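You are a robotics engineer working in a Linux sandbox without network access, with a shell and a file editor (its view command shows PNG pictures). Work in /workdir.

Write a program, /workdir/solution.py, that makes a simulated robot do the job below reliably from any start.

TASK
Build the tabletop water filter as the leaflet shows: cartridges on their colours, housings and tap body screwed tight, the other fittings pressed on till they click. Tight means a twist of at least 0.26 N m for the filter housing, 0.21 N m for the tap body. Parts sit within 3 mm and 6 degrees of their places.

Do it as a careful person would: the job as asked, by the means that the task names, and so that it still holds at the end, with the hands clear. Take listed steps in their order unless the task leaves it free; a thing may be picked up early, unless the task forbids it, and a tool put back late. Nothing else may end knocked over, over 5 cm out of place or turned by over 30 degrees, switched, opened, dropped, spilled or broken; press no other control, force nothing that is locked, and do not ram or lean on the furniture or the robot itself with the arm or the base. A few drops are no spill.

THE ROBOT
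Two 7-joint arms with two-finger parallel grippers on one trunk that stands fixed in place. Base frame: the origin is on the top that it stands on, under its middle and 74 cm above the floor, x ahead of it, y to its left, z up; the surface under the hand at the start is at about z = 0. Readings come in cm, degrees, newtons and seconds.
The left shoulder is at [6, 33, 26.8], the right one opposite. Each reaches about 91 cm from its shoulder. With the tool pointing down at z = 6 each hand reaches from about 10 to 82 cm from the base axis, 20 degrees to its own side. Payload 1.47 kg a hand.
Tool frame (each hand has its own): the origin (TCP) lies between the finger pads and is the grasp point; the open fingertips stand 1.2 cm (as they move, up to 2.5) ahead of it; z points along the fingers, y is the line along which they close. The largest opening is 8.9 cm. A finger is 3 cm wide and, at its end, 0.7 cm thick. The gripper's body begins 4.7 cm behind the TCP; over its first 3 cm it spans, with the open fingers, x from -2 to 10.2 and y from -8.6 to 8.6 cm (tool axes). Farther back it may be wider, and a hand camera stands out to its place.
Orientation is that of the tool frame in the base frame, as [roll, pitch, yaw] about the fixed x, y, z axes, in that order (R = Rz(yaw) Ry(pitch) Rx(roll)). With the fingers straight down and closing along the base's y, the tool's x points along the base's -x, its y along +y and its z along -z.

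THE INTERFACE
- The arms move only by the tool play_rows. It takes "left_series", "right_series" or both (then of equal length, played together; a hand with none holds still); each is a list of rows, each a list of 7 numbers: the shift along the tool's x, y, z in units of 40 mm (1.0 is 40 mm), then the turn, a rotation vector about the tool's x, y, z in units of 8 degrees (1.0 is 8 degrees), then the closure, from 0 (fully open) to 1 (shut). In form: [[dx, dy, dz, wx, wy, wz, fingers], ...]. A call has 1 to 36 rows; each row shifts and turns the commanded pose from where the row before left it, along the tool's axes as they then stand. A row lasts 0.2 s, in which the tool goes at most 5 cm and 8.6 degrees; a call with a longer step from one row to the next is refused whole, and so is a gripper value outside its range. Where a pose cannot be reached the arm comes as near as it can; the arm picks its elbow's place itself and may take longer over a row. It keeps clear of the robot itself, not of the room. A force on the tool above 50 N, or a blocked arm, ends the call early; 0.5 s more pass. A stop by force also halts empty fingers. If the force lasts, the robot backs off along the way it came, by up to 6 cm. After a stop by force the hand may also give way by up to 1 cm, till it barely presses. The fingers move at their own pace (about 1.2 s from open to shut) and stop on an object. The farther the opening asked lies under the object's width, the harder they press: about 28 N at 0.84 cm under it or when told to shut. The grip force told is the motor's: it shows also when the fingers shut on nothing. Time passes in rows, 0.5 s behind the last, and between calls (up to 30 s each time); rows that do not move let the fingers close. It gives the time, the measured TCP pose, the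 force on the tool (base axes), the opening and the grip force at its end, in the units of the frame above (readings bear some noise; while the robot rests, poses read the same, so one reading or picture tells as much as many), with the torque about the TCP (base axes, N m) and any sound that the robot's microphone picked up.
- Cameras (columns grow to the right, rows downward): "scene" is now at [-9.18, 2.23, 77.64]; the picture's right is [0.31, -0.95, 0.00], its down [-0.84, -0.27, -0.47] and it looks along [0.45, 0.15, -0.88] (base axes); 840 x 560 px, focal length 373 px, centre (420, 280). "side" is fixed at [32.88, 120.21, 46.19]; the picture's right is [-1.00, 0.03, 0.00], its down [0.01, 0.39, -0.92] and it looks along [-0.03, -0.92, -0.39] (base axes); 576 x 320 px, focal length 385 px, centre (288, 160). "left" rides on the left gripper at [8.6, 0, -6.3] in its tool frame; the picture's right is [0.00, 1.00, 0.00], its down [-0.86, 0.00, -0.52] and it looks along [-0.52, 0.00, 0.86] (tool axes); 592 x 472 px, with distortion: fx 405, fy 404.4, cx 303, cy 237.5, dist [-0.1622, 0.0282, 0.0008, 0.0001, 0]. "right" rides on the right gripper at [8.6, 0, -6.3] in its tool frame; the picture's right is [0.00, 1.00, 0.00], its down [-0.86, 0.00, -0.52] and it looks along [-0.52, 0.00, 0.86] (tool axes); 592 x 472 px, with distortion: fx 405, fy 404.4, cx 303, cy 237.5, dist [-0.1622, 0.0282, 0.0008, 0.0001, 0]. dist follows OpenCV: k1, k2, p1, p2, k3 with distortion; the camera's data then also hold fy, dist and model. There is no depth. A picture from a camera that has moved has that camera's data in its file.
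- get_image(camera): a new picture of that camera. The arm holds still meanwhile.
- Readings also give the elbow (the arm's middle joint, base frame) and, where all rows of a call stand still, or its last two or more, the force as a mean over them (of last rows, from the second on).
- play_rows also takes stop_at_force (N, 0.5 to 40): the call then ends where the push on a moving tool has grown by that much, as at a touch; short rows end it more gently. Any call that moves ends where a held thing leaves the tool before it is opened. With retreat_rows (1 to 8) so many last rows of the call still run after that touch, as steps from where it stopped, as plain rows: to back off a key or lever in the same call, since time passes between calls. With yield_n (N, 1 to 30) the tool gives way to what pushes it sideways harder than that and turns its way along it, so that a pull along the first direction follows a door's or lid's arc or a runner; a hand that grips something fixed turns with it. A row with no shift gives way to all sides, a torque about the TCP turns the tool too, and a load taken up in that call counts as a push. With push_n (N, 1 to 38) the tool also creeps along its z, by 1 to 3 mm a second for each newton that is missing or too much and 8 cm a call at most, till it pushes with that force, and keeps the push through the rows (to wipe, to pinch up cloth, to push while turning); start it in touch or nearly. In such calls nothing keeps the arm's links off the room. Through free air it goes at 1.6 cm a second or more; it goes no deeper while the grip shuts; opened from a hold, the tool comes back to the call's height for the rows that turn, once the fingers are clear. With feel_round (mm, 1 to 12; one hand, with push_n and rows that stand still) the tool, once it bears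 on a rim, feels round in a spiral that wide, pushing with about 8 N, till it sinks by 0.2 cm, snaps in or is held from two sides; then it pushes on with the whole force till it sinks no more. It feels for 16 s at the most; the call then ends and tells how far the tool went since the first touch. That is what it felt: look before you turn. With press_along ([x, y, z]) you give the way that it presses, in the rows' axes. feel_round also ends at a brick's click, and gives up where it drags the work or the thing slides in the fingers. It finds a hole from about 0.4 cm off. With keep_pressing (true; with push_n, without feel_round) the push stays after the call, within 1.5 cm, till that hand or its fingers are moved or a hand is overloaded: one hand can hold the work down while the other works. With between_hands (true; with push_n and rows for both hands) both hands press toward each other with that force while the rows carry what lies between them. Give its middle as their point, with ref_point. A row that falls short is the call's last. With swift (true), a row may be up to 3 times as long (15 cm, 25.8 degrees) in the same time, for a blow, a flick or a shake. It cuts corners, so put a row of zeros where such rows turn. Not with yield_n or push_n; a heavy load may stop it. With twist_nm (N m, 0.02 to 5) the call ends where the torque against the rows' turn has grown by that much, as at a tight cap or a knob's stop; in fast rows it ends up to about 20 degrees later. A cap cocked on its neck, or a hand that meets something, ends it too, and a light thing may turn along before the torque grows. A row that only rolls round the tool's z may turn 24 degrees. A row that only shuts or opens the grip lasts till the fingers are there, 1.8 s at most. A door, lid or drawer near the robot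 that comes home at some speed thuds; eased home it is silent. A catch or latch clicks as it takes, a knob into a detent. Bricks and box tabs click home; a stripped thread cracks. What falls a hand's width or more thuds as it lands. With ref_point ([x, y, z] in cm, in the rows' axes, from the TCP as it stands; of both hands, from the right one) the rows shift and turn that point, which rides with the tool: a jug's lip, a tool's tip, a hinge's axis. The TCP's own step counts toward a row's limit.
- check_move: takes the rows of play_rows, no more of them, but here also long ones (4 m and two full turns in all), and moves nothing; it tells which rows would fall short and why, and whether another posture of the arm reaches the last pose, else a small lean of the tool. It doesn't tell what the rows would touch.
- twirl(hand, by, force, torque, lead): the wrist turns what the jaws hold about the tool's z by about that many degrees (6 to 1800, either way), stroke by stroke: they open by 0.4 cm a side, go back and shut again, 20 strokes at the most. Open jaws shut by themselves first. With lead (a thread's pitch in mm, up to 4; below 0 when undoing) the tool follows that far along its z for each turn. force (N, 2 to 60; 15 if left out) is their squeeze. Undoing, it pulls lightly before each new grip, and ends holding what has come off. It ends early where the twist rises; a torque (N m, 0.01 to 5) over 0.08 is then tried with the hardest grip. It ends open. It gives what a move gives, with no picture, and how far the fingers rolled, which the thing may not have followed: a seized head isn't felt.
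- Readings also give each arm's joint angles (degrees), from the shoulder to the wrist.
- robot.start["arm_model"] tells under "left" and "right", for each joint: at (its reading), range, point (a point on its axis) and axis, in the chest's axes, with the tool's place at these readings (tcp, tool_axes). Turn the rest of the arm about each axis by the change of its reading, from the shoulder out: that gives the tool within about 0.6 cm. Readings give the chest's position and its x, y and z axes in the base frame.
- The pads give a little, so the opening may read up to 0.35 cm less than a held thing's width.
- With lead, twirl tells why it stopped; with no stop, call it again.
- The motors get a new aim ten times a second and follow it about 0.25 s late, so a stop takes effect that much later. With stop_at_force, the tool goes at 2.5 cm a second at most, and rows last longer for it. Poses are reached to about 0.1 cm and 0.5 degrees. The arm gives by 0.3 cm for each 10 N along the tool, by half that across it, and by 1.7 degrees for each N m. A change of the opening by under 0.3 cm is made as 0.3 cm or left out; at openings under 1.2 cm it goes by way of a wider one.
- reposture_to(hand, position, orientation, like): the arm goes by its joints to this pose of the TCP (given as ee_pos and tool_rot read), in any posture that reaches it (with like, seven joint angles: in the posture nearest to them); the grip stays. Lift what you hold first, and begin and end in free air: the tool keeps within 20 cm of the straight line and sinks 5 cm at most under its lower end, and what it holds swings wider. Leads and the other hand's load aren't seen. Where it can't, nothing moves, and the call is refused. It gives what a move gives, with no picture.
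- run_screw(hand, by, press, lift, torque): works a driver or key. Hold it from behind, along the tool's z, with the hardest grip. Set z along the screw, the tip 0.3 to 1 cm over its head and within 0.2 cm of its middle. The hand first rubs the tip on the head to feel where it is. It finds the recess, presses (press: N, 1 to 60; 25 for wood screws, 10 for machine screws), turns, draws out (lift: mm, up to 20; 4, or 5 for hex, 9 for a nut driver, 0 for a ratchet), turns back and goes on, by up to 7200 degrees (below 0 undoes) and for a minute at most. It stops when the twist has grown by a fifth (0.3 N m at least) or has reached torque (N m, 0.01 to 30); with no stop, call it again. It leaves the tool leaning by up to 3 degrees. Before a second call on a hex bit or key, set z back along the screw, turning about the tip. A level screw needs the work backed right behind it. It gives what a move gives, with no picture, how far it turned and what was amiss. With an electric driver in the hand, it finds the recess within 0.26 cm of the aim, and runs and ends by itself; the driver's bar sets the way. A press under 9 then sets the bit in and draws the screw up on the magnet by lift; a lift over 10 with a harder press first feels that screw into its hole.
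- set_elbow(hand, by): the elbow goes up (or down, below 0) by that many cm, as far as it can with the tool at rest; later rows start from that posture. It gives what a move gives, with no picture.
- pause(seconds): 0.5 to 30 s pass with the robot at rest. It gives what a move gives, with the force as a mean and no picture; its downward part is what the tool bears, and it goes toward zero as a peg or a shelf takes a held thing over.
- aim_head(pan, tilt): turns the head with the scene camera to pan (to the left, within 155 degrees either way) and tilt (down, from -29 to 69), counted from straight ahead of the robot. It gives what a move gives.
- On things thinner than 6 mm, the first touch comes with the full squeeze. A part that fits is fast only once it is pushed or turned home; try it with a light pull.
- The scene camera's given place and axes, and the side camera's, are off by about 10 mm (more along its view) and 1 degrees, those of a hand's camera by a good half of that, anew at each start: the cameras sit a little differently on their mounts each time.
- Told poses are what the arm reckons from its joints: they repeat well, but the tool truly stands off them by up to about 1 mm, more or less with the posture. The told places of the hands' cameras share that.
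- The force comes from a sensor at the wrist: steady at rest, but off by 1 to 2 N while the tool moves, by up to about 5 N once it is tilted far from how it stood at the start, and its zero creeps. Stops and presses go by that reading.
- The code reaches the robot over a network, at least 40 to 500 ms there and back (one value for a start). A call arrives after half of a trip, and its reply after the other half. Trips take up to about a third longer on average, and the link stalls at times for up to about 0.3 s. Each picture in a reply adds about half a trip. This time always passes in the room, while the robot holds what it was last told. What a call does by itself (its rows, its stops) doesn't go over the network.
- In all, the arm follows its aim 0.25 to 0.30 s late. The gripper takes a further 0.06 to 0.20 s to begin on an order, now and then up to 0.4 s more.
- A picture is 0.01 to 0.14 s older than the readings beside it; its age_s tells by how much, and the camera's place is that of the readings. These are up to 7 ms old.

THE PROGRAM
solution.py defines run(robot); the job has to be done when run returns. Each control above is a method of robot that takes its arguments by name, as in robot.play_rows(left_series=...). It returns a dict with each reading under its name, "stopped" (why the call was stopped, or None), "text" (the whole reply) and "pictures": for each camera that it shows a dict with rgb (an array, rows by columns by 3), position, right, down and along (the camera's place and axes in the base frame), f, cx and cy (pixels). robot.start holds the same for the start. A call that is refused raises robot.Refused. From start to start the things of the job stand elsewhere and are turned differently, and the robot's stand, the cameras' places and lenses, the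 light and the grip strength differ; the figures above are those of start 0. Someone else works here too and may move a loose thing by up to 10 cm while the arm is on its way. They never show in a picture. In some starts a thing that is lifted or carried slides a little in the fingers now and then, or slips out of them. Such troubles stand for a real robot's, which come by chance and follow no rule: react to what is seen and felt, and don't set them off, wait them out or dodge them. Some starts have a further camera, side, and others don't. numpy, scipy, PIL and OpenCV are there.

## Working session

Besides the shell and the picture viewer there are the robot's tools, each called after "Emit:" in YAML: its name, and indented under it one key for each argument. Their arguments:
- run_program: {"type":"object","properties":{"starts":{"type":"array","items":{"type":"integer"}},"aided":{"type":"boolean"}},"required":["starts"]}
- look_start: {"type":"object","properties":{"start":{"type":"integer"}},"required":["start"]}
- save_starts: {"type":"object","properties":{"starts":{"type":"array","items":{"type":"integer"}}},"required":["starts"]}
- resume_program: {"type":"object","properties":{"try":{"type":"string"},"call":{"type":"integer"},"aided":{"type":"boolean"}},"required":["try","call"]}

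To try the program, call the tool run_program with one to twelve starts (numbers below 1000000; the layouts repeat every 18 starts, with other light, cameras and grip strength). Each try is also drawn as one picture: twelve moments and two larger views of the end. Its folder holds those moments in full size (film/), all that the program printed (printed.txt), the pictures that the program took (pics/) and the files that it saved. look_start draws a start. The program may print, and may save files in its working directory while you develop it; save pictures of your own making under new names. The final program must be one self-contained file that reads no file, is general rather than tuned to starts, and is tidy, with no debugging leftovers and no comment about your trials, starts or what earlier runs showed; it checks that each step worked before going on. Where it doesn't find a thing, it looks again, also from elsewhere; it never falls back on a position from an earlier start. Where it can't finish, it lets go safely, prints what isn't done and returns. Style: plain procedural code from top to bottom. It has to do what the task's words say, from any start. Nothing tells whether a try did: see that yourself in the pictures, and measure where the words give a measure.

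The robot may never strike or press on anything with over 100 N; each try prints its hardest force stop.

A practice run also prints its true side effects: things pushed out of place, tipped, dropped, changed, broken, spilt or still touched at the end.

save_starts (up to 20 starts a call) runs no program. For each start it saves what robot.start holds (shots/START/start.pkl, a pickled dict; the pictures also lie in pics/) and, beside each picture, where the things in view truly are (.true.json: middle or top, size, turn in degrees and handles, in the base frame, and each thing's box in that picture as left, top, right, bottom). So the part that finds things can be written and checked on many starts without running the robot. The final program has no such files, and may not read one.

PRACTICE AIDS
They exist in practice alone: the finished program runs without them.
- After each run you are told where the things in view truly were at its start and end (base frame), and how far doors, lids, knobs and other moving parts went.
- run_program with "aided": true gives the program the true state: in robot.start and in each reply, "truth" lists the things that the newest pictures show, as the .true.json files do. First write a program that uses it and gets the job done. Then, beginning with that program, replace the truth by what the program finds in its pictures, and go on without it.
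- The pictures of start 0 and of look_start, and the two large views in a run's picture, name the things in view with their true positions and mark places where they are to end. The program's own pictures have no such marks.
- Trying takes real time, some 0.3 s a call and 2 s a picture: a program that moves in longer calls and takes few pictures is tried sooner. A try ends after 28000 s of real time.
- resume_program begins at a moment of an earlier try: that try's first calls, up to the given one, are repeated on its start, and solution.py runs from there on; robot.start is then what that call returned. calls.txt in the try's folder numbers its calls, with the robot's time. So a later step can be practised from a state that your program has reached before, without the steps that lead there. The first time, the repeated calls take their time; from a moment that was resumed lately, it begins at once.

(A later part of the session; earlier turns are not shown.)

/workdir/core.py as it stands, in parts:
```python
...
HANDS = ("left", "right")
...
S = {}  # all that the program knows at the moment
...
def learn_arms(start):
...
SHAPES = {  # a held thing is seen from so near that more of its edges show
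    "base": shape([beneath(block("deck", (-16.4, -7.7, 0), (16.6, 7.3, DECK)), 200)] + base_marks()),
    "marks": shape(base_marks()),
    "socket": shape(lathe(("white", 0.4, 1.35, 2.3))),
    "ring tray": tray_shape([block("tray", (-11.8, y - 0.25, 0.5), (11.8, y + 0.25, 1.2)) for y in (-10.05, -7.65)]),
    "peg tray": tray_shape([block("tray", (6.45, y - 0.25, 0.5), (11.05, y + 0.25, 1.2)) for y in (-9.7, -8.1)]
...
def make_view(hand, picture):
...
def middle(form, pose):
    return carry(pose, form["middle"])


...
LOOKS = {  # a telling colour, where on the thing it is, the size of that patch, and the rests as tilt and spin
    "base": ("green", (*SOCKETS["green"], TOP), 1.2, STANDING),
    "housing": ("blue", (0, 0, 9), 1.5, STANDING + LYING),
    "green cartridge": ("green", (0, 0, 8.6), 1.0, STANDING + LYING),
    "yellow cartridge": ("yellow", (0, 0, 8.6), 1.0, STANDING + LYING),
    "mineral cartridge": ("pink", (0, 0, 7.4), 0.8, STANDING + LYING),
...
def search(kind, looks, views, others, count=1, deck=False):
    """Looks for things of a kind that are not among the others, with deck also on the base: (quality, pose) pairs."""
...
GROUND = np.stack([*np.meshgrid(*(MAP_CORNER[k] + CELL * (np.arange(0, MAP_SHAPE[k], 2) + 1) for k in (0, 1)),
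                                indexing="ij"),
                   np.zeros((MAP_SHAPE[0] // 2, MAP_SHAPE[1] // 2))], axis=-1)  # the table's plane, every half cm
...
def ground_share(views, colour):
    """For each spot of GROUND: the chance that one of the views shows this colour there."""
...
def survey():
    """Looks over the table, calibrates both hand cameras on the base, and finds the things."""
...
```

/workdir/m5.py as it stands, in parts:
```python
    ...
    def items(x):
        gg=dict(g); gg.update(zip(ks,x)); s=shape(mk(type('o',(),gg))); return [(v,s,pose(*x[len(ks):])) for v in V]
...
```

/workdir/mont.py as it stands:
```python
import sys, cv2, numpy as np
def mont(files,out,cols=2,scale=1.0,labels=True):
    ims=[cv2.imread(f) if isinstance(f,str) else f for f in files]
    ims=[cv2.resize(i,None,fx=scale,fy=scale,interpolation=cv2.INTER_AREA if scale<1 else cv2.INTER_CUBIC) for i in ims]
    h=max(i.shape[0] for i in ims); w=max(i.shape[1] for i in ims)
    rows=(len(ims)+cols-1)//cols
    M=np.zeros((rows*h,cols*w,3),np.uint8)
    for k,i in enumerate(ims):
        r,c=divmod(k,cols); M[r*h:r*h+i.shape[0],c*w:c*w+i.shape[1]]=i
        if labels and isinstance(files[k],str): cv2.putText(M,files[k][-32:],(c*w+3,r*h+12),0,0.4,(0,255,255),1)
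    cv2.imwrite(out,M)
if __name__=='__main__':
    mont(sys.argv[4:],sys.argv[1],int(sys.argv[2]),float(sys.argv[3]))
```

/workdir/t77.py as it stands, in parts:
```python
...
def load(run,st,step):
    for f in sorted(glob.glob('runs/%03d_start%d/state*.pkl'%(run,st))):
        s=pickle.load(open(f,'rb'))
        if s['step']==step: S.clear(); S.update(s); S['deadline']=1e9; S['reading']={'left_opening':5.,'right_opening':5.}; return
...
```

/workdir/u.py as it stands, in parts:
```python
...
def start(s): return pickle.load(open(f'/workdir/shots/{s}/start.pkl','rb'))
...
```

```bash
cd /workdir && cat > fv.py <<'EOF'
# loads the pictures of a run of the final build
from dv import *
import json,glob,os
def fviews(run,st):
    s0=pickle.load(open('/workdir/shots/%d/start.pkl'%(st%18),'rb'))
    S.clear(); S.update(reading=dict(s0),views=[],fine={},things=[],heard='',busy=None,bumps=0); learn_arms(s0); V=[]
    for f in sorted(glob.glob('/workdir/runs/%03d_start%d/pics/*.png'%(run,st)),key=lambda f:int(os.path.basename(f).split('_')[0])):
        n,h=os.path.basename(f)[:-4].split('_')
        if h not in HANDS or n=='000': continue
        p=json.load(open(f[:-4]+'.json')); p['rgb']=cv2.imread(f)[...,::-1].copy()
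        v=make_view(h,p); v['read']=v['told'].copy(); v['n']=int(n); v['opening']=8.89; V.append(v)
    return V
def fsurvey(V):
    it=iter(V)
    def visit(hand,pose):
        v=next(it); assert v['hand']==hand,(v['n'],hand); S['views']=S['views'][-19:]+[v]; return [v]
    old=core.visit,core.park; core.visit=visit; core.park=lambda h:None; core.note=lambda *a,**k:None
    try: survey()
    finally: core.visit,core.park=old
def things():
    for t in S['things']: print('  %-18s'%t['kind'],middle(SHAPES[t['kind']],t['pose']),'tilt %.0f'%np.degrees(np.arccos(np.clip(t['pose'][2,2],-1,1))))
EOF
cat > t100.py <<'EOF'
from fv import *
V=fviews(23,320); fsurvey(V); things()
print([ (h,S[h]['white']) for h in HANDS])
pickle.dump({k:v for k,v in S.items() if k not in('robot',)},open('s320.pkl','wb'))
x=GROUND[...,0]; y=GROUND[...,1]; t=S['table']; print('table',x[t].min(),x[t].max(),y[t].min(),y[t].max())
w=ground_share(S['views'],'wood')
im=np.dstack([w,S['table']*.5+w*.5,S['bare']*1.]); cv2.imwrite('v/a.jpg',cv2.resize((im*255).astype(np.uint8)[::-1,::-1],None,fx=2,fy=2))
print(search('ring',LOOKS['ring'],S['views'],S['things'],3))
EOF
time python3 t100.py
```

```text
  base               [28.17 -0.21  2.96] tilt 0
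  ring tray          [ -59.75 -119.75    0.6 ] tilt 0
  peg tray           [ 36.26 -38.16   2.78] tilt 0
  mineral cartridge  [ 32.5  -20.78   1.61] tilt 90
  red elbow          [ 43.97 -24.13   1.11] tilt 90
  orange elbow       [ 20.5  -21.73   0.83] tilt 90
  flow knob          [ 10.47 -19.83   1.13] tilt 0
  gauge              [ 29.29 -28.56   2.21] tilt 0
  drip grid          [ 35.8  -37.64   1.81] tilt 0
  tap washer         [ 27.78 -47.22   1.51] tilt 0
  tap body           [ 30.45 -59.42   1.4 ] tilt 90
  drip well          [ 36.07 -46.92   1.37] tilt 0
  spout              [ 45.06 -45.02   5.97] tilt 0
[('left', array([1.03, 1.  , 0.94], dtype=float32)), ('right', array([1.05, 1.  , 0.94], dtype=float32))]
table -7.75 55.25 -66.75 -1.75
[]
real	0m14.282s
user	0m14.459s
sys	0m0.216s
```

View /workdir/v/a.jpg

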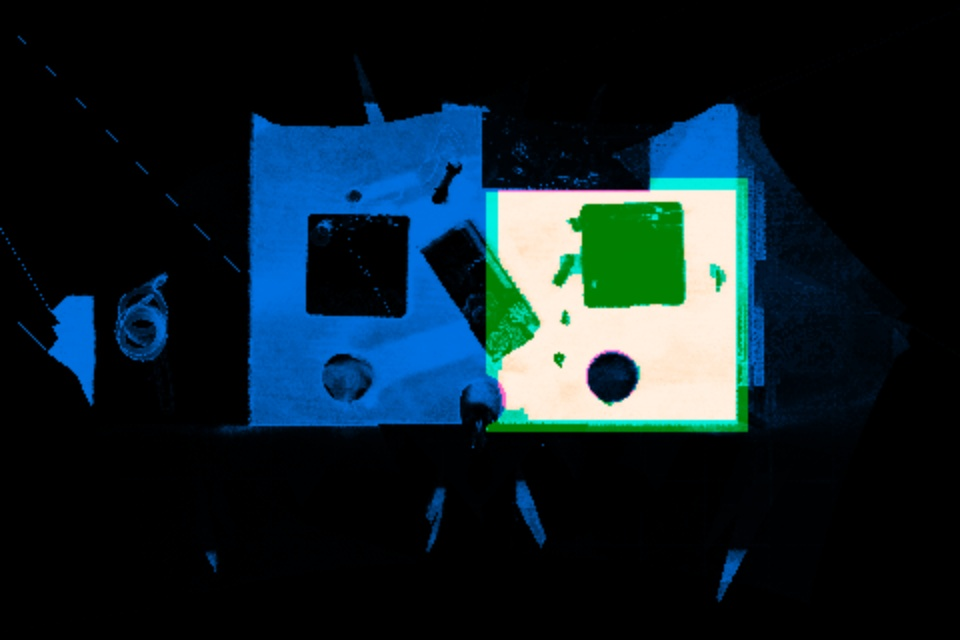

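```bash
cd /workdir && python3 -c "
from mont import mont
import glob
mont([sorted(glob.glob('runs/023_start%d/film/*.png'%s))[-1] for s in (310,312,315,318,319,322)],'v/a.jpg',2,0.95)"; grep -v "note(" src/80_handle.py
```

```text
# ---------------------------------------------------------------- taking a thing

GIVE = np.array([[0.025, 0, 0.016], [0, 0.011, 0], [0.016, 0, 0.05]])  # of the tool in cm per N: outward, across, up


def set_grip(hand, width):
    S[hand]["grip"] = width
    command("play_rows", **{hand + "_series": rows_through(np.eye(4), [np.eye(4)], width)})


def rise(hand, height):
    play(hand, line(tool(hand), raised(tool(hand), height)))


def lower(hand, aim, newtons, slow=1.0, slant=UP):
    """Goes over the aim and down to it, slowly on the last stretch, till a touch; returns how far it stays above it."""
    height = max(tool(hand)[2, 3] - aim[2, 3], 0)
    over, near = raised(aim, height, slant), raised(aim, min(slow, height), slant)
    stopped = play(hand, line(tool(hand), over) + line(over, near, 0.5) + line(near, aim, 0.2), stop_at_force=newtons)
    if "blocked" in (stopped or ""):
        check_free(hand, stopped)
    return tool(hand)[2, 3] - aim[2, 3]


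def give(hand, force):
    """The shift that takes this force off a tool that bears on something."""
    outward = turn(UP, bearing(tool(hand)[:3, 3] - S[hand]["points"][1]))[:3, :3]
    return outward @ GIVE @ outward.T @ force


def holds_it(way):
    return max(way["width"] - (0.75 if way["width"] < 1 else 0.45), 0.1) < opening(way["hand"]) < way["width"] + 0.35


def take(thing, way):
    """Looks at a thing from just above it, and grips it."""
    hand, kind, grasp, others = way["hand"], thing["kind"], way["grasp"], others_than(thing)
    make_room(hand)
    S["busy"], S[hand]["grip"] = hand, way["width"] + 2 * way["gap"]
    hover, views = hover_pose(kind, thing["pose"], way), []
    travel(hand, hover)
    if kind == "spout" and upright(thing["pose"]):  # from the grip its arch is seen edge-on
        views = look_aside(hand, hover[:3, 3])
        travel(hand, hover)
    if abs(opening(hand) - S[hand]["grip"]) > 0.35:
        set_grip(hand, S[hand]["grip"])
    views.append(look(hand))
    level, tipped = (best_variant(kind, thing["pose"], views, others, (20, 10, 5, 3), 0.3, slack) for slack in (0.3, 4))
    quality, pose = tipped if tipped[0] > 1.15 * level[0] else level
    pose = settle(kind, at_rest(kind, pose), views, others, (3, 2), 0.03, 0.3)[0]
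    if quality < FAIR - 0.05 * min(S["searches"], 2):
        raise Lost("it is not where it was")
    change, thing["pose"] = inverse(thing["pose"]) @ pose, pose
    S["room"] = map_room(others)
    blocked = all(crowding(raised(pose @ grasp, ease), way["width"], way["gap"] - ease, S["room"], own_map(kind, pose))
                  is None for ease in (0, 0.15))
    if blocked or np.linalg.norm(change[:3, 3]) > 2 or np.linalg.norm(turn_vector(change)) > 15:
        raise Moved("the %s lies differently" % kind)
    beyond = 0.25 if kind == "ring" else 0
    tare(hand)
    short = lower(hand, raised(pose @ grasp, -beyond), 6, 0.6, way["slant"]) - beyond
    if short > (0.15 if kind in DROPPED else 0.4):
        raise Trouble("the fingers met something beside the %s" % kind)
    for _ in range(3):
        if felt(hand)[2] > 1.5:
            play(hand, [shift(*give(hand, felt(hand)[:3] - 0.3 * UP)) @ tool(hand)])
    held = inverse(grasp) @ inverse(pose) @ raised(pose, -short, way["slant"])
    set_grip(hand, 0)
    if not holds_it(way):
        raise Trouble("the fingers did not get the %s" % kind)
    hold(hand, kind, held)


def hold(hand, kind, held):
    """Keeps the pose of a thing in the tool's frame."""
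    S[hand]["held"], S[hand]["load"] = held, carry(held, SHAPES[kind]["points"][::3])


def find_in_hand(view, kind, way):
    """Finds how the thing sits in the fingers; returns whether it has slid."""
    hand, form, sights = way["hand"], SHAPES.get("held " + kind, SHAPES[kind]), [(view, open_part(view))]
    pads, pose = tool(hand) @ shift(0, 0, fingertip(way["width"]) - 1), tool(hand) @ S[hand]["held"]
    firm, loose = [0.12, 0.05, 0.05, 0.4, 0.6, 2], [0.3, 0.05, 0.3, 0.7, 4, 3]
    if kind == "ring":
        firm, loose = [0.25, 0.25, 0.08, 3, 3, 3], [0.3, 0.25, 0.3, 4, 4, 3]

    def merit(result):
        """A fit counts for less the farther it is swung, and if it is lifted: things slide down, hardly ever up."""
        moved = result[0] @ inverse(pose)
        lifted = kind != "ring" and (moved @ pads - pads)[2, 3] > 0.3
        return result[1] / (1 + abs(turn_vector(moved) @ pads[:3, 1]) / 80) / (1.75 if lifted else 1)

    best, quality, _ = refine(sights, form, pose, pads, firm, (12, 7, 4, 2, 2))
    downs = [-UP, pads[:3, 2]][:1 + (lean(pads) > 20)]
    slides = [shift(*down * far) @ pads @ turn((0, 1, 0), angle) @ inverse(pads)
              for down in downs for far in (0, 0.5, 1, 1.5) for angle in (0, -8, 8, -16, 16)]
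    rough = max((refine(sights, form, slid @ pose, pads, loose, (12, 5)) for slid in slides), key=merit)
    other = refine(sights, form, rough[0], pads, loose, (4, 2, 2))
    if merit(other) > 1.15 * quality + 0.02:
        best = other[0]
    hold(hand, kind, inverse(tool(hand)) @ best)
    change = inverse(pose) @ best
    return np.linalg.norm(change[:3, 3]) > 0.5 or np.linalg.norm(turn_vector(change)) > 5


def find_base(view, way):
    """Fits the base anew, and moves the way's goal and all that is mounted with it; returns whether it has shifted."""
    base, form, axes = S["base"]["pose"], SHAPES["base"], shift(*way["goal"][:3, 3])
    sights = [(view, open_part(view, hiders(view, "base", base, S["things"])))]
    pose, quality, _ = refine(sights, form, base, axes, [0.3, 0.3, 0.1, 0.05, 0.05, 1], (10, 5, 3, 2))
    shown = pick(sights[0][1], project(view, before(view, base), outline(view, form, before(view, base))[0])).sum()
    for doubt, offsets in ((0.4, [(0, 0)]), (0.25, product((-8, -4, 0, 4, 8), repeat=2))):
        if quality < doubt and shown > 40:
            wide = max((refine(sights, form, shift(x, y, 0) @ base, axes, [2, 2, 0.1, 0.05, 0.05, 6], (50, 30, 16, 8, 4, 2))
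                        for x, y in offsets), key=lambda fit: fit[1])
            pose, quality = wide[:2] if wide[1] > max(1.3 * quality, 0.38) else (pose, quality)
    change, goal = pose @ inverse(base), way["goal"]
    way["goal"], S["base"]["pose"] = change @ goal, pose
    for thing in S["things"]:
        if thing.get("mounted"):
            thing["pose"] = change @ thing["pose"]
    return np.linalg.norm((way["goal"] - goal)[:3, 3]) > 0.6


# ---------------------------------------------------------------- putting it down

PRESSED = ("mineral cartridge", "flow knob", "gauge", "orange elbow", "red elbow", "spout")
FLIMSY = ("ring", "tap washer", "drip well", "drip grid")  # a push would tip these in the fingers
TRIALS = ((0, 0), (-0.17, 0), (0.17, 0), (-0.08, 0.15), (0.08, -0.15), (0.08, 0.15), (-0.08, -0.15), (-0.34, 0), (0.34, 0))


def aim_of(kind, way):
    """The tool's pose for letting the thing go."""
    way["grasp"] = inverse(S[way["hand"]]["held"])
    return release_pose(kind, way["goal"], way) @ way["grasp"]


def bring(thing, way, height):
    """Carries the thing to that height over its goal, and there sees where exactly both are."""
    hand, kind = way["hand"], thing["kind"]
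    for _ in range(3):
        travel(hand, raised(aim_of(kind, way), height))
        if not sight(thing, way):
            return
        if crowding(raised(aim_of(kind, way), 0.5), way["width"], 0.3, S["room"], EMPTY["near"]) is None:
            raise Trouble("the %s has slid in the fingers" % kind)


def sight(thing, way):
    """Takes a picture of the held thing over its goal; returns whether either has shifted."""
    hand = way["hand"]
    if opening(hand) < way["width"] / 8:
        raise Lost("it has slipped out of the fingers")
    view = look(hand)
    slid = find_in_hand(view, thing["kind"], way)
    thing["pose"] = tool(hand) @ S[hand]["held"]
    if way["final"] and find_base(view, way):
        S["room"] = map_room(others_than(thing))
        return True
    return slid


def let_go(thing, way):
    hand = way["hand"]
    thing["pose"] = at_rest(thing["kind"], tool(hand) @ S[hand]["held"])
    S[hand]["load"] = None
    if not S[hand]["grip"]:
        set_grip(hand, max(opening(hand), way["width"]) + 0.6)
    if thing["kind"] == "spout" and upright(thing["pose"]):  # a finger may stand under its arch
        play(hand, line(tool(hand), tool(hand) @ shift(0, 0, -4), 1), stop_at_force=8)
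    rise(hand, 7)


def comes_free(thing, way):
    """Lifts the held thing with a light pull; returns whether it came. One that sits fast is left where it is."""
    hand = way["hand"]
    if not play(hand, line(tool(hand), raised(tool(hand), 1.2), 0.15), stop_at_force=10):
        return True
    let_go(thing, way)
    if thing["kind"] not in PRESSED:
        raise Halt("the %s is stuck" % thing["kind"])
    thing["mounted"] = True
    return False


def set_down(thing, way, leeway=0.5):
    """Leaves the thing at a free spot. If it touches early, the spot is not free or it has slid down in the fingers."""
    hand, kind = way["hand"], thing["kind"]
    bring(thing, way, 2.5)
    short = lower(hand, raised(aim_of(kind, way), -0.7), 4, 1.3) - 0.7
    if short > leeway:
        raise Trouble("the spot for the %s is not free" % kind)
    hold(hand, kind, inverse(tool(hand)) @ raised(tool(hand), -short) @ S[hand]["held"])
    let_go(thing, way)


def clicked():
    return "snap" in S["heard"] or "click" in S["heard"]


def push(hand, forces, floor=-np.inf):
    """Pushes straight down with one force after the other, till a click or the floor is reached; then lets up."""
    start, sent = tool(hand), np.zeros(3)
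    for newtons in forces:
        lacking = felt(hand)[:3] - newtons * UP
        if clicked() or tool(hand)[2, 3] < floor:
            break
        if lacking[2] < -1.5:
            step = give(hand, lacking)
            play(hand, [shift(*step) @ tool(hand)] * 2)
            sent += step
    play(hand, [shift(*((tool(hand) - start)[:3, 3] - sent)) @ tool(hand)])


def gives_way(hand):
    """Pushes harder and harder; returns whether the held fitting clicks, or at least sinks."""
    height = tool(hand)[2, 3]
    push(hand, (11, 17, 17, 22, 22, 26, 26, 30), height - 2)
    return clicked() or tool(hand)[2, 3] < height - 0.3


def insert(thing, way):
    """Brings the thing onto its seat, and pushes a fitting on; where it catches, tries round about."""
    hand, kind = way["hand"], thing["kind"]
    entry, beyond = ENTRY[kind], 0 if kind in DROPPED else 0.7 if kind in PRESSED else 0.3
    limit = entry + 0.35 if kind in SCREWED else np.clip(entry - 0.5, 0.3, 0.75)
    bring(thing, way, hover_height(kind, way))
    tare(hand)
    if kind == "housing" and (lower(hand, raised(aim_of(kind, way), entry + 2), 5, 0) > 0.5 or sight(thing, way)):
        raise Trouble("the housing does not go over its cartridge")
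    aim = aim_of(kind, way)
    for offset in TRIALS:
        offset = turn(UP, bearing(aim[:3, 0]))[:3, :3] @ (*offset, -beyond)
        short = lower(hand, shift(*offset) @ aim, 3.5, entry + beyond + 0.3) - beyond
        if short > entry + 0.9:
            break
        for forces in ((6,), (11,) * 4) if kind not in FLIMSY else ((2.5,),):
            if short > limit and not clicked():
                push(hand, forces, aim[2, 3] + limit - 0.1)
                short = lower(hand, raised(tool(hand), aim[2, 3] - beyond - tool(hand)[2, 3]), 3.5, 3) - beyond
        if kind not in PRESSED and short < limit:
            return
        if kind in PRESSED and (clicked() or short < 0.95 and gives_way(hand) or short < 0.3 and kind != "spout"):
            return
        rise(hand, entry + 0.4 - short)
    raise Trouble("the %s does not go onto its seat" % kind)


def free_turn(hand, pose, width, sense):
    """How far the upright tool can turn from the pose, to the left (1) or to the right (-1), up to 280 degrees."""
    angles, others = joints(hand), rest_of_robot(hand)
    angles[6] += roll_sense(hand) * turn_vector(inverse(tool(hand)) @ pose)[2]
    for angle in range(10, 281, 10):
        angles[6] -= roll_sense(hand) * sense * 10
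        if (abs(angles[6]) > ROLL_LIMIT - 8 or not is_clear(hand, angles, hand_points(width), others, S["room"])
                or crowding(pose @ turn(UP, -sense * angle), width, 0.45, S["room"], EMPTY["near"]) is None):
            return angle - 10
    return 280


def roll_rows(degrees, pace, width):
    """Rows that roll the tool about its own axis."""
    count = int(abs(degrees) / pace) + 1
    return rows_through(np.eye(4), [turn(UP, degrees * (k + 1) / count) for k in range(count)], width)


def tighten(hand, twist):
    """Turns on in small steps; returns whether the thing then bears the twist with some to spare."""
    start = tool(hand)
    while felt(hand)[5] < 1.4 * twist and turn_vector(inverse(start) @ tool(hand))[2] < 15:
        step = np.clip(5 * (1.7 * twist - felt(hand)[5]), 0.8, 2)
        check_free(hand, play(hand, [tool(hand) @ turn(UP, step)] * 2))
    return felt(hand)[5] > 1.1 * twist


def stroke(hand, kind, width, height, axis, pace):
    """Turns the held thing as far as there is room, pressing lightly; returns the angle, and whether the twist rose."""
    start, guard = tool(hand), {"push_n": 5, "twist_nm": 1.3 * SCREWED[kind]}
    span = max(free_turn(hand, pointing_down((*start[:2, 3], height), bearing(start[:3, 0])), width, -1), 20)
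    if axis is None:
        stopped = command("play_rows", **{hand + "_series": roll_rows(span, pace, 0)}, **guard)["stopped"]
    else:
        angles = np.linspace(0, span, int(span / 8.4) + 2)[1:]
        stopped = play(hand, [about(axis, -angle) @ start for angle in angles], **guard)
    return (bearing(start[:3, 0]) - bearing(tool(hand)[:3, 0]) + 20) % 360 - 20, stopped or felt(hand)[5] > SCREWED[kind]


def grip_anew(hand, width, height, axis):
    """Opens, rolls back and grips again: upright on the axis if that is given, or else giving way to a side force."""
    aside = give(hand, felt(hand)[:3] * (0.5, 0.5, 0))
    set_grip(hand, width + 0.9)
    pose = shift(*aside[:2], height - tool(hand)[2, 3]) @ tool(hand)
    pose = pose if axis is None else pointing_down((*axis[:2], height), bearing(pose[:3, 0]))
    rows = rows_through(tool(hand), line(tool(hand), pose), width + 0.9)
    rows += roll_rows(-free_turn(hand, pose, width, 1), 23.9, width + 0.9) + roll_rows(0, 1, width + 0.9)
    S[hand]["grip"] = 0
    command("play_rows", **{hand + "_series": rows + roll_rows(0, 1, 0)})


def screw(thing, way):
    """Screws the thing on, stroke by stroke, watching that it sinks; once it is tight, opens and rolls back."""
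    hand, kind, width = way["hand"], thing["kind"], way["width"]
    axis, height = (tool(hand) @ S[hand]["held"])[:3, 3], way["goal"][2, 3] + way["tips"] + fingertip(width) + 0.1
    turned, sunk, first_roll = 0, 0, joints(hand)[6]
    while turned < min(400 + 4000 * sunk, 2200):
        start = tool(hand)
        angle, stiff = stroke(hand, kind, width, height, axis, 23.9 if turned < 470 else 8.4)
        turned, sunk = turned + max(angle, 20), sunk + start[2, 3] - tool(hand)[2, 3]
        if stiff and tighten(hand, SCREWED[kind]):
            if sunk < 0.3:
                raise Trouble("the %s has jammed on its thread" % kind)
            set_grip(hand, width + 0.9)
            rows = roll_rows((first_roll - joints(hand)[6]) * roll_sense(hand), 23.9, width + 0.9)
            return check_free(hand, command("play_rows", **{hand + "_series": rows})["stopped"])
        grip_anew(hand, width, height, axis)
        axis = None
    raise Trouble("the %s does not come tight" % kind)


def touch(kind, way):
    """Sets the shut fingertips on a thing; returns the hand."""
    if not way:
        raise Trouble("no fingertip gets at the %s" % kind)
    hand, aim = way["hand"], way["aim"]
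    S["busy"], S[hand]["grip"] = hand, 0
    make_room(hand)
    travel(hand, raised(aim, 2.5, way["slant"]))
    set_grip(hand, 0)
    tare(hand)
    lower(hand, raised(aim, -0.4), 4, 1.8, way["slant"])
    return hand


def press_home(thing, way):
    """Presses on the top of a fitting with the fingertips, harder than a grip can."""
    top = way["goal"][:3, 3] + SHAPES[thing["kind"]]["points"][:, 2].max() * UP
    hand = way["hand"] = touch(thing["kind"], way_to_touch(thing["kind"], [top], S["room"]))
    push(hand, (12, 22, 30, 36), top[2] - 1.5)
    rise(hand, 7)


def wipe_down(thing, way):
    """Wipes outward the side on which a ring has caught on its socket, so that it drops."""
    high_side = heading(bearing(-thing["pose"][:3, 2]))
    spot = way["goal"][:3, 3] + 2.5 * high_side + 1.5 * UP
    hand = way["hand"] = touch("ring", way_to_touch("ring", [spot], S["room"]))
    play(hand, [raised(tool(hand), -0.4)] * 2)
    play(hand, [shift(*(0.45 * high_side)) @ tool(hand)] * 3)
    rise(hand, 7)


def drag(thing):
    """Drags a thing that no hand can take toward more room, with the fingertips on its top."""
    kind, way = thing["kind"], way_to_drag(thing)
    hand = touch(kind, way)
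    if felt(hand)[2] < 1 and not S["reading"]["stopped"]:
        lower(hand, raised(tool(hand), -0.4), 3)
    pressing = raised(tool(hand), -0.25)
    play(hand, [pressing] + line(pressing, shift(*way["step"]) @ pressing, 0.4), stop_at_force=12)
    rise(hand, 7)
    raise Lost("it has been dragged")


def seen_on_seat(views, kind, goal, others):
    """The pose in which pictures show a thing that was left on its seat: home, too high, or caught on one side."""
    form, height = SHAPES.get("seated " + kind, SHAPES[kind]), ENTRY[kind] or 1.25
    socket = [(SHAPES["socket"], goal)] if kind == "ring" else []
    sights = [(view, open_part(view, hiders(view, kind, goal, others) + socket)) for view in views]
    guesses = [goal, raised(goal, 0.6)] + [
        goal @ shift(*(0.15 * heading(side) + height / 2 * UP)) @ turn(heading(side - 90), 10.5 * height)
        for side in range(0, 360, 45) if kind in FLIMSY]
    fits = [refine(sights, form, guess, guess, [0.15, 0.15, 0.3, 2, 2, 8], (10, 6, 4, 2, 2)) for guess in guesses]
    return max(fits, key=lambda fit: fit[1] * (1.1 if fit is fits[0] else 1))[:2]


def in_place(thing, way):
    """Whether pictures show the thing in its place; keeps where it is seen."""
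    kind, views = thing["kind"], [look(way["hand"])]
    thing["pose"] = way["goal"]
    find_base(views[0], way)
    if kind in FLIMSY + ("spout",):  # from one side alone, a tilt may pass for a shift
        S["room"] = map_room(S["things"])
        views += look_aside(way["hand"], way["goal"][:3, 3])
    thing["pose"], quality = seen_on_seat(views, kind, way["goal"], others_than(thing))
    off = inverse(way["goal"]) @ thing["pose"]
    if kind == "spout" and quality < FAIR:
        raise Lost("it is not on the tap")
    return (quality > 0.2 and np.linalg.norm(off[:2, 3]) < 0.35 and off[2, 3] < max(0.35, 0.7 * ENTRY[kind])
            and np.linalg.norm(turn_vector(off)[:2]) < 4.5)


def fit(thing, way):
    """Puts the held thing in its place, and makes sure that it is there."""
    hand, kind, S["heard"] = way["hand"], thing["kind"], ""
    insert(thing, way)
    if kind in PRESSED and not clicked():
        gives_way(hand)
    if kind in SCREWED:
        screw(thing, way)
    let_go(thing, way)
    if kind in PRESSED and kind != "spout" and not clicked():
        press_home(thing, way)
    seated = in_place(thing, way)
    for _ in range(4):
        if kind == "ring" and not seated:
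            wipe_down(thing, way)
            seated = in_place(thing, way)
    if not (clicked() if kind in PRESSED else seated or kind in SCREWED):
        raise Trouble("the %s does not sit right" % kind)
    thing.update(pose=way["goal"], mounted=True)
```

View /workdir/v/a.jpg

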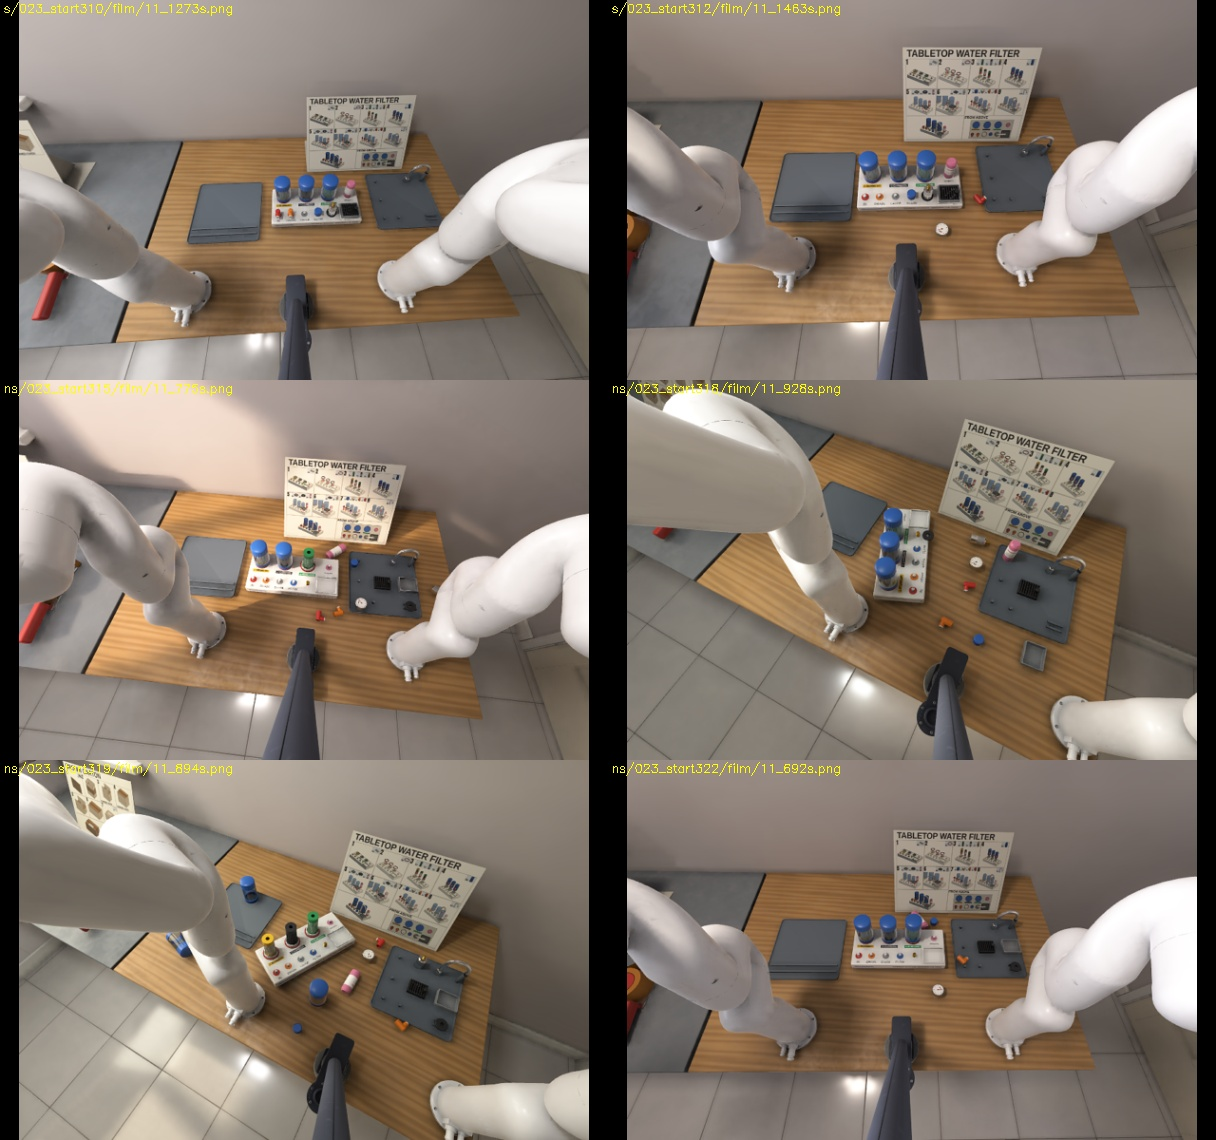

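```bash
cd /workdir && cat > t101.py <<'EOF'
from fv import *
import sys
st=int(sys.argv[1]); V=fviews(23,st); fsurvey(V); things()
x=GROUND[...,0]; y=GROUND[...,1]; t=S['table']; print('table',x[t].min(),x[t].max(),y[t].min(),y[t].max())
pickle.dump({k:v for k,v in S.items() if k not in('robot',)},open('s%d.pkl'%st,'wb'))
EOF
for s in 310 312 315 318 319 322; do (python3 t101.py $s > o_$s.txt 2>&1 &) ; done; sleep 45; nproc; cat o_310.txt; for s in 312 315 318 319 322; do echo $s; tail -1 o_$s.txt; done; python3 -c "
from mont import mont
import glob
f=sorted(glob.glob('runs/023_start310/pics/*_left.png')+glob.glob('runs/023_start310/pics/*_right.png'))
mont(f[-16:],'v/a.jpg',4,0.55)"
```

```text
2
  base               [34.04 -8.48  2.97] tilt 0
  ring tray          [34.53 25.2   0.62] tilt 0
  peg tray           [ 36.62 -44.06   2.78] tilt 0
  housing            [42.62 25.13  3.3 ] tilt 90
  housing            [43.09 16.67  5.6 ] tilt 0
  housing            [43.08 33.9   5.6 ] tilt 0
  green cartridge    [34.72 29.14  5.11] tilt 0
  yellow cartridge   [30.27 43.9   4.61] tilt 0
  mineral cartridge  [ 45.53 -27.09   1.61] tilt 90
  ring               [25.81 33.93  1.41] tilt 0
  ring               [25.92 16.71  1.41] tilt 0
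  ring               [25.9  25.32  1.41] tilt 0
  red elbow          [ 47.09 -14.95   0.83] tilt 90
  orange elbow       [ 20.9  -20.22   0.84] tilt 90
  flow knob          [ 22.22 -25.63   1.13] tilt 0
  drip grid          [ 36.23 -43.55   1.81] tilt 0
  black cartridge    [63.42 24.06  4.61] tilt 0
  tap washer         [ 27.86 -52.81   1.51] tilt 0
  tap body           [ 45.18 -41.54   3.66] tilt 0
  drip well          [ 36.19 -52.82   1.37] tilt 0
  spout              [ 45.21 -51.2    5.97] tilt 0
table -8.25 70.75 -71.25 54.75
312
315
318
319
table -8.25 67.25 -40.75 83.75
322
```

View /workdir/v/a.jpg

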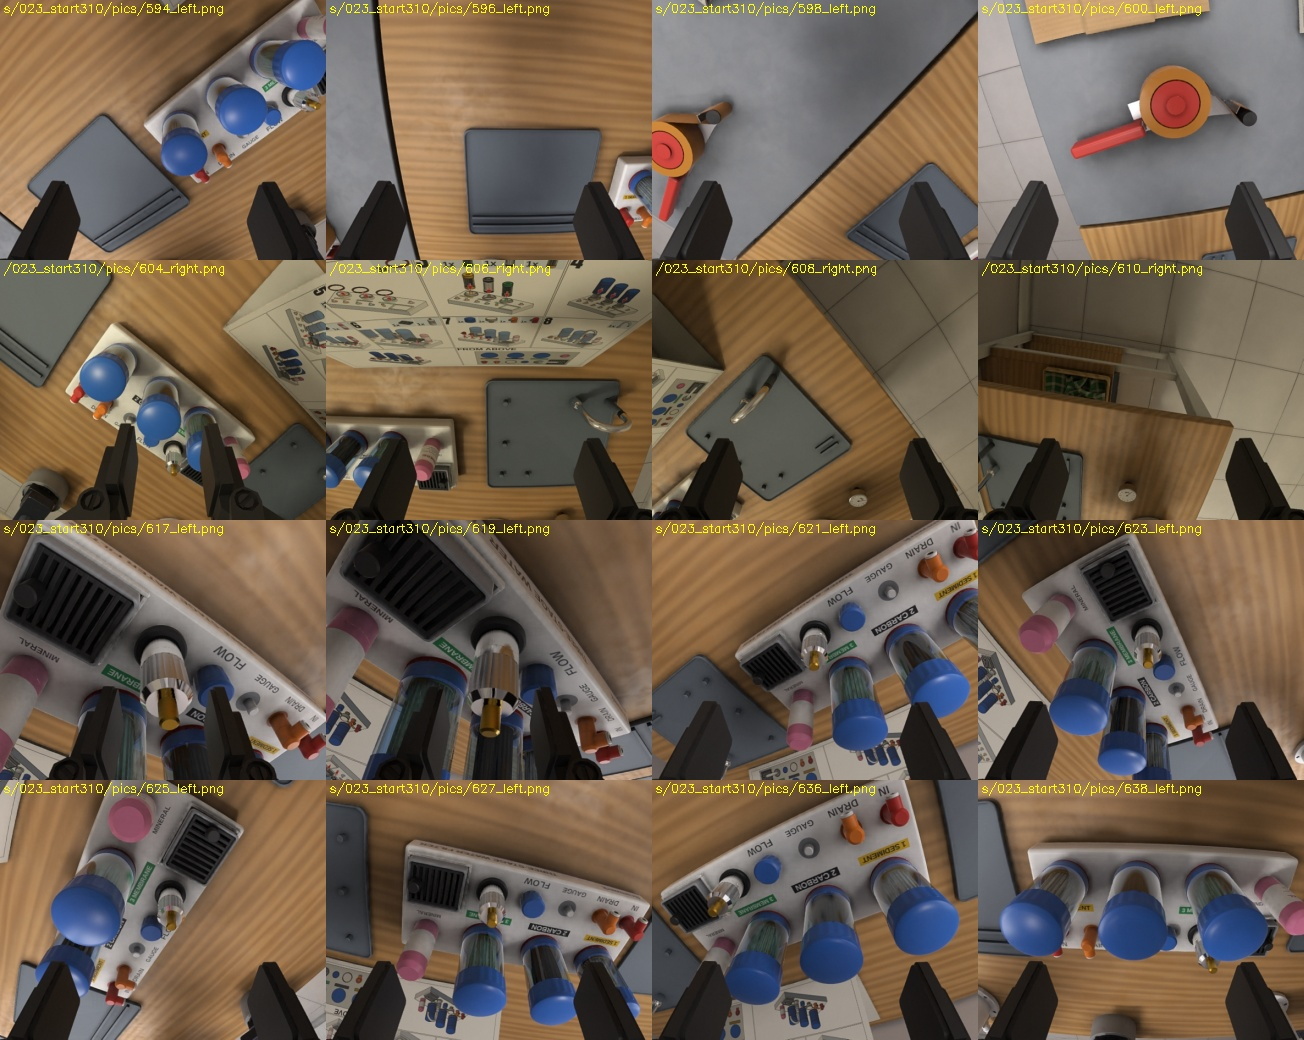

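```bash
cd /workdir && for s in 312 315 318 322; do echo $s; tail -1 o_$s.txt; done; grep -E "elbow|gauge" o_312.txt; ls runs/023_start312/pics | grep png | tail -52 | sed 's/.png//' | tr '\n' ' '; sed -n '545,600p' runs/023_start312/calls.txt | cut -c1-150 | grep -v -E "s (play_rows|reposture_to|get_image)$"; python3 -c "
from mont import mont
import glob
f=sorted(glob.glob('runs/023_start312/pics/*_left.png')+glob.glob('runs/023_start312/pics/*_right.png'))
mont(f[-44:-20],'v/a.jpg',6,0.4)"
```

```text
312
table -13.25 69.25 -66.25 59.25
315
table -12.75 71.25 -56.75 69.25
318
table -8.25 70.25 -42.75 83.75
322
table -8.25 70.75 -61.75 63.75
  red elbow          [ 23.8  -24.13   1.11] tilt 90
  orange elbow       [  2.57 -41.33   0.83] tilt 90
  gauge              [ 13.21 -10.61   1.72] tilt 0
453_right 459_right 545_right 554_left 561_left 565_left 571_right 573_right 575_right 578_right 586_right 588_right 591_right 593_right 595_right 597_right 602_left 604_left 607_left 609_left 613_right 615_right 617_right 619_right 624_left 626_left 628_left 630_left 632_left 637_right 639_right 641_right 643_right 646_right 650_left 652_left 654_left 656_left 660_right 662_right 664_right 666_right 671_left 673_left 675_left 677_left 679_left 685_right 687_right 689_right 691_right 693_right 
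```

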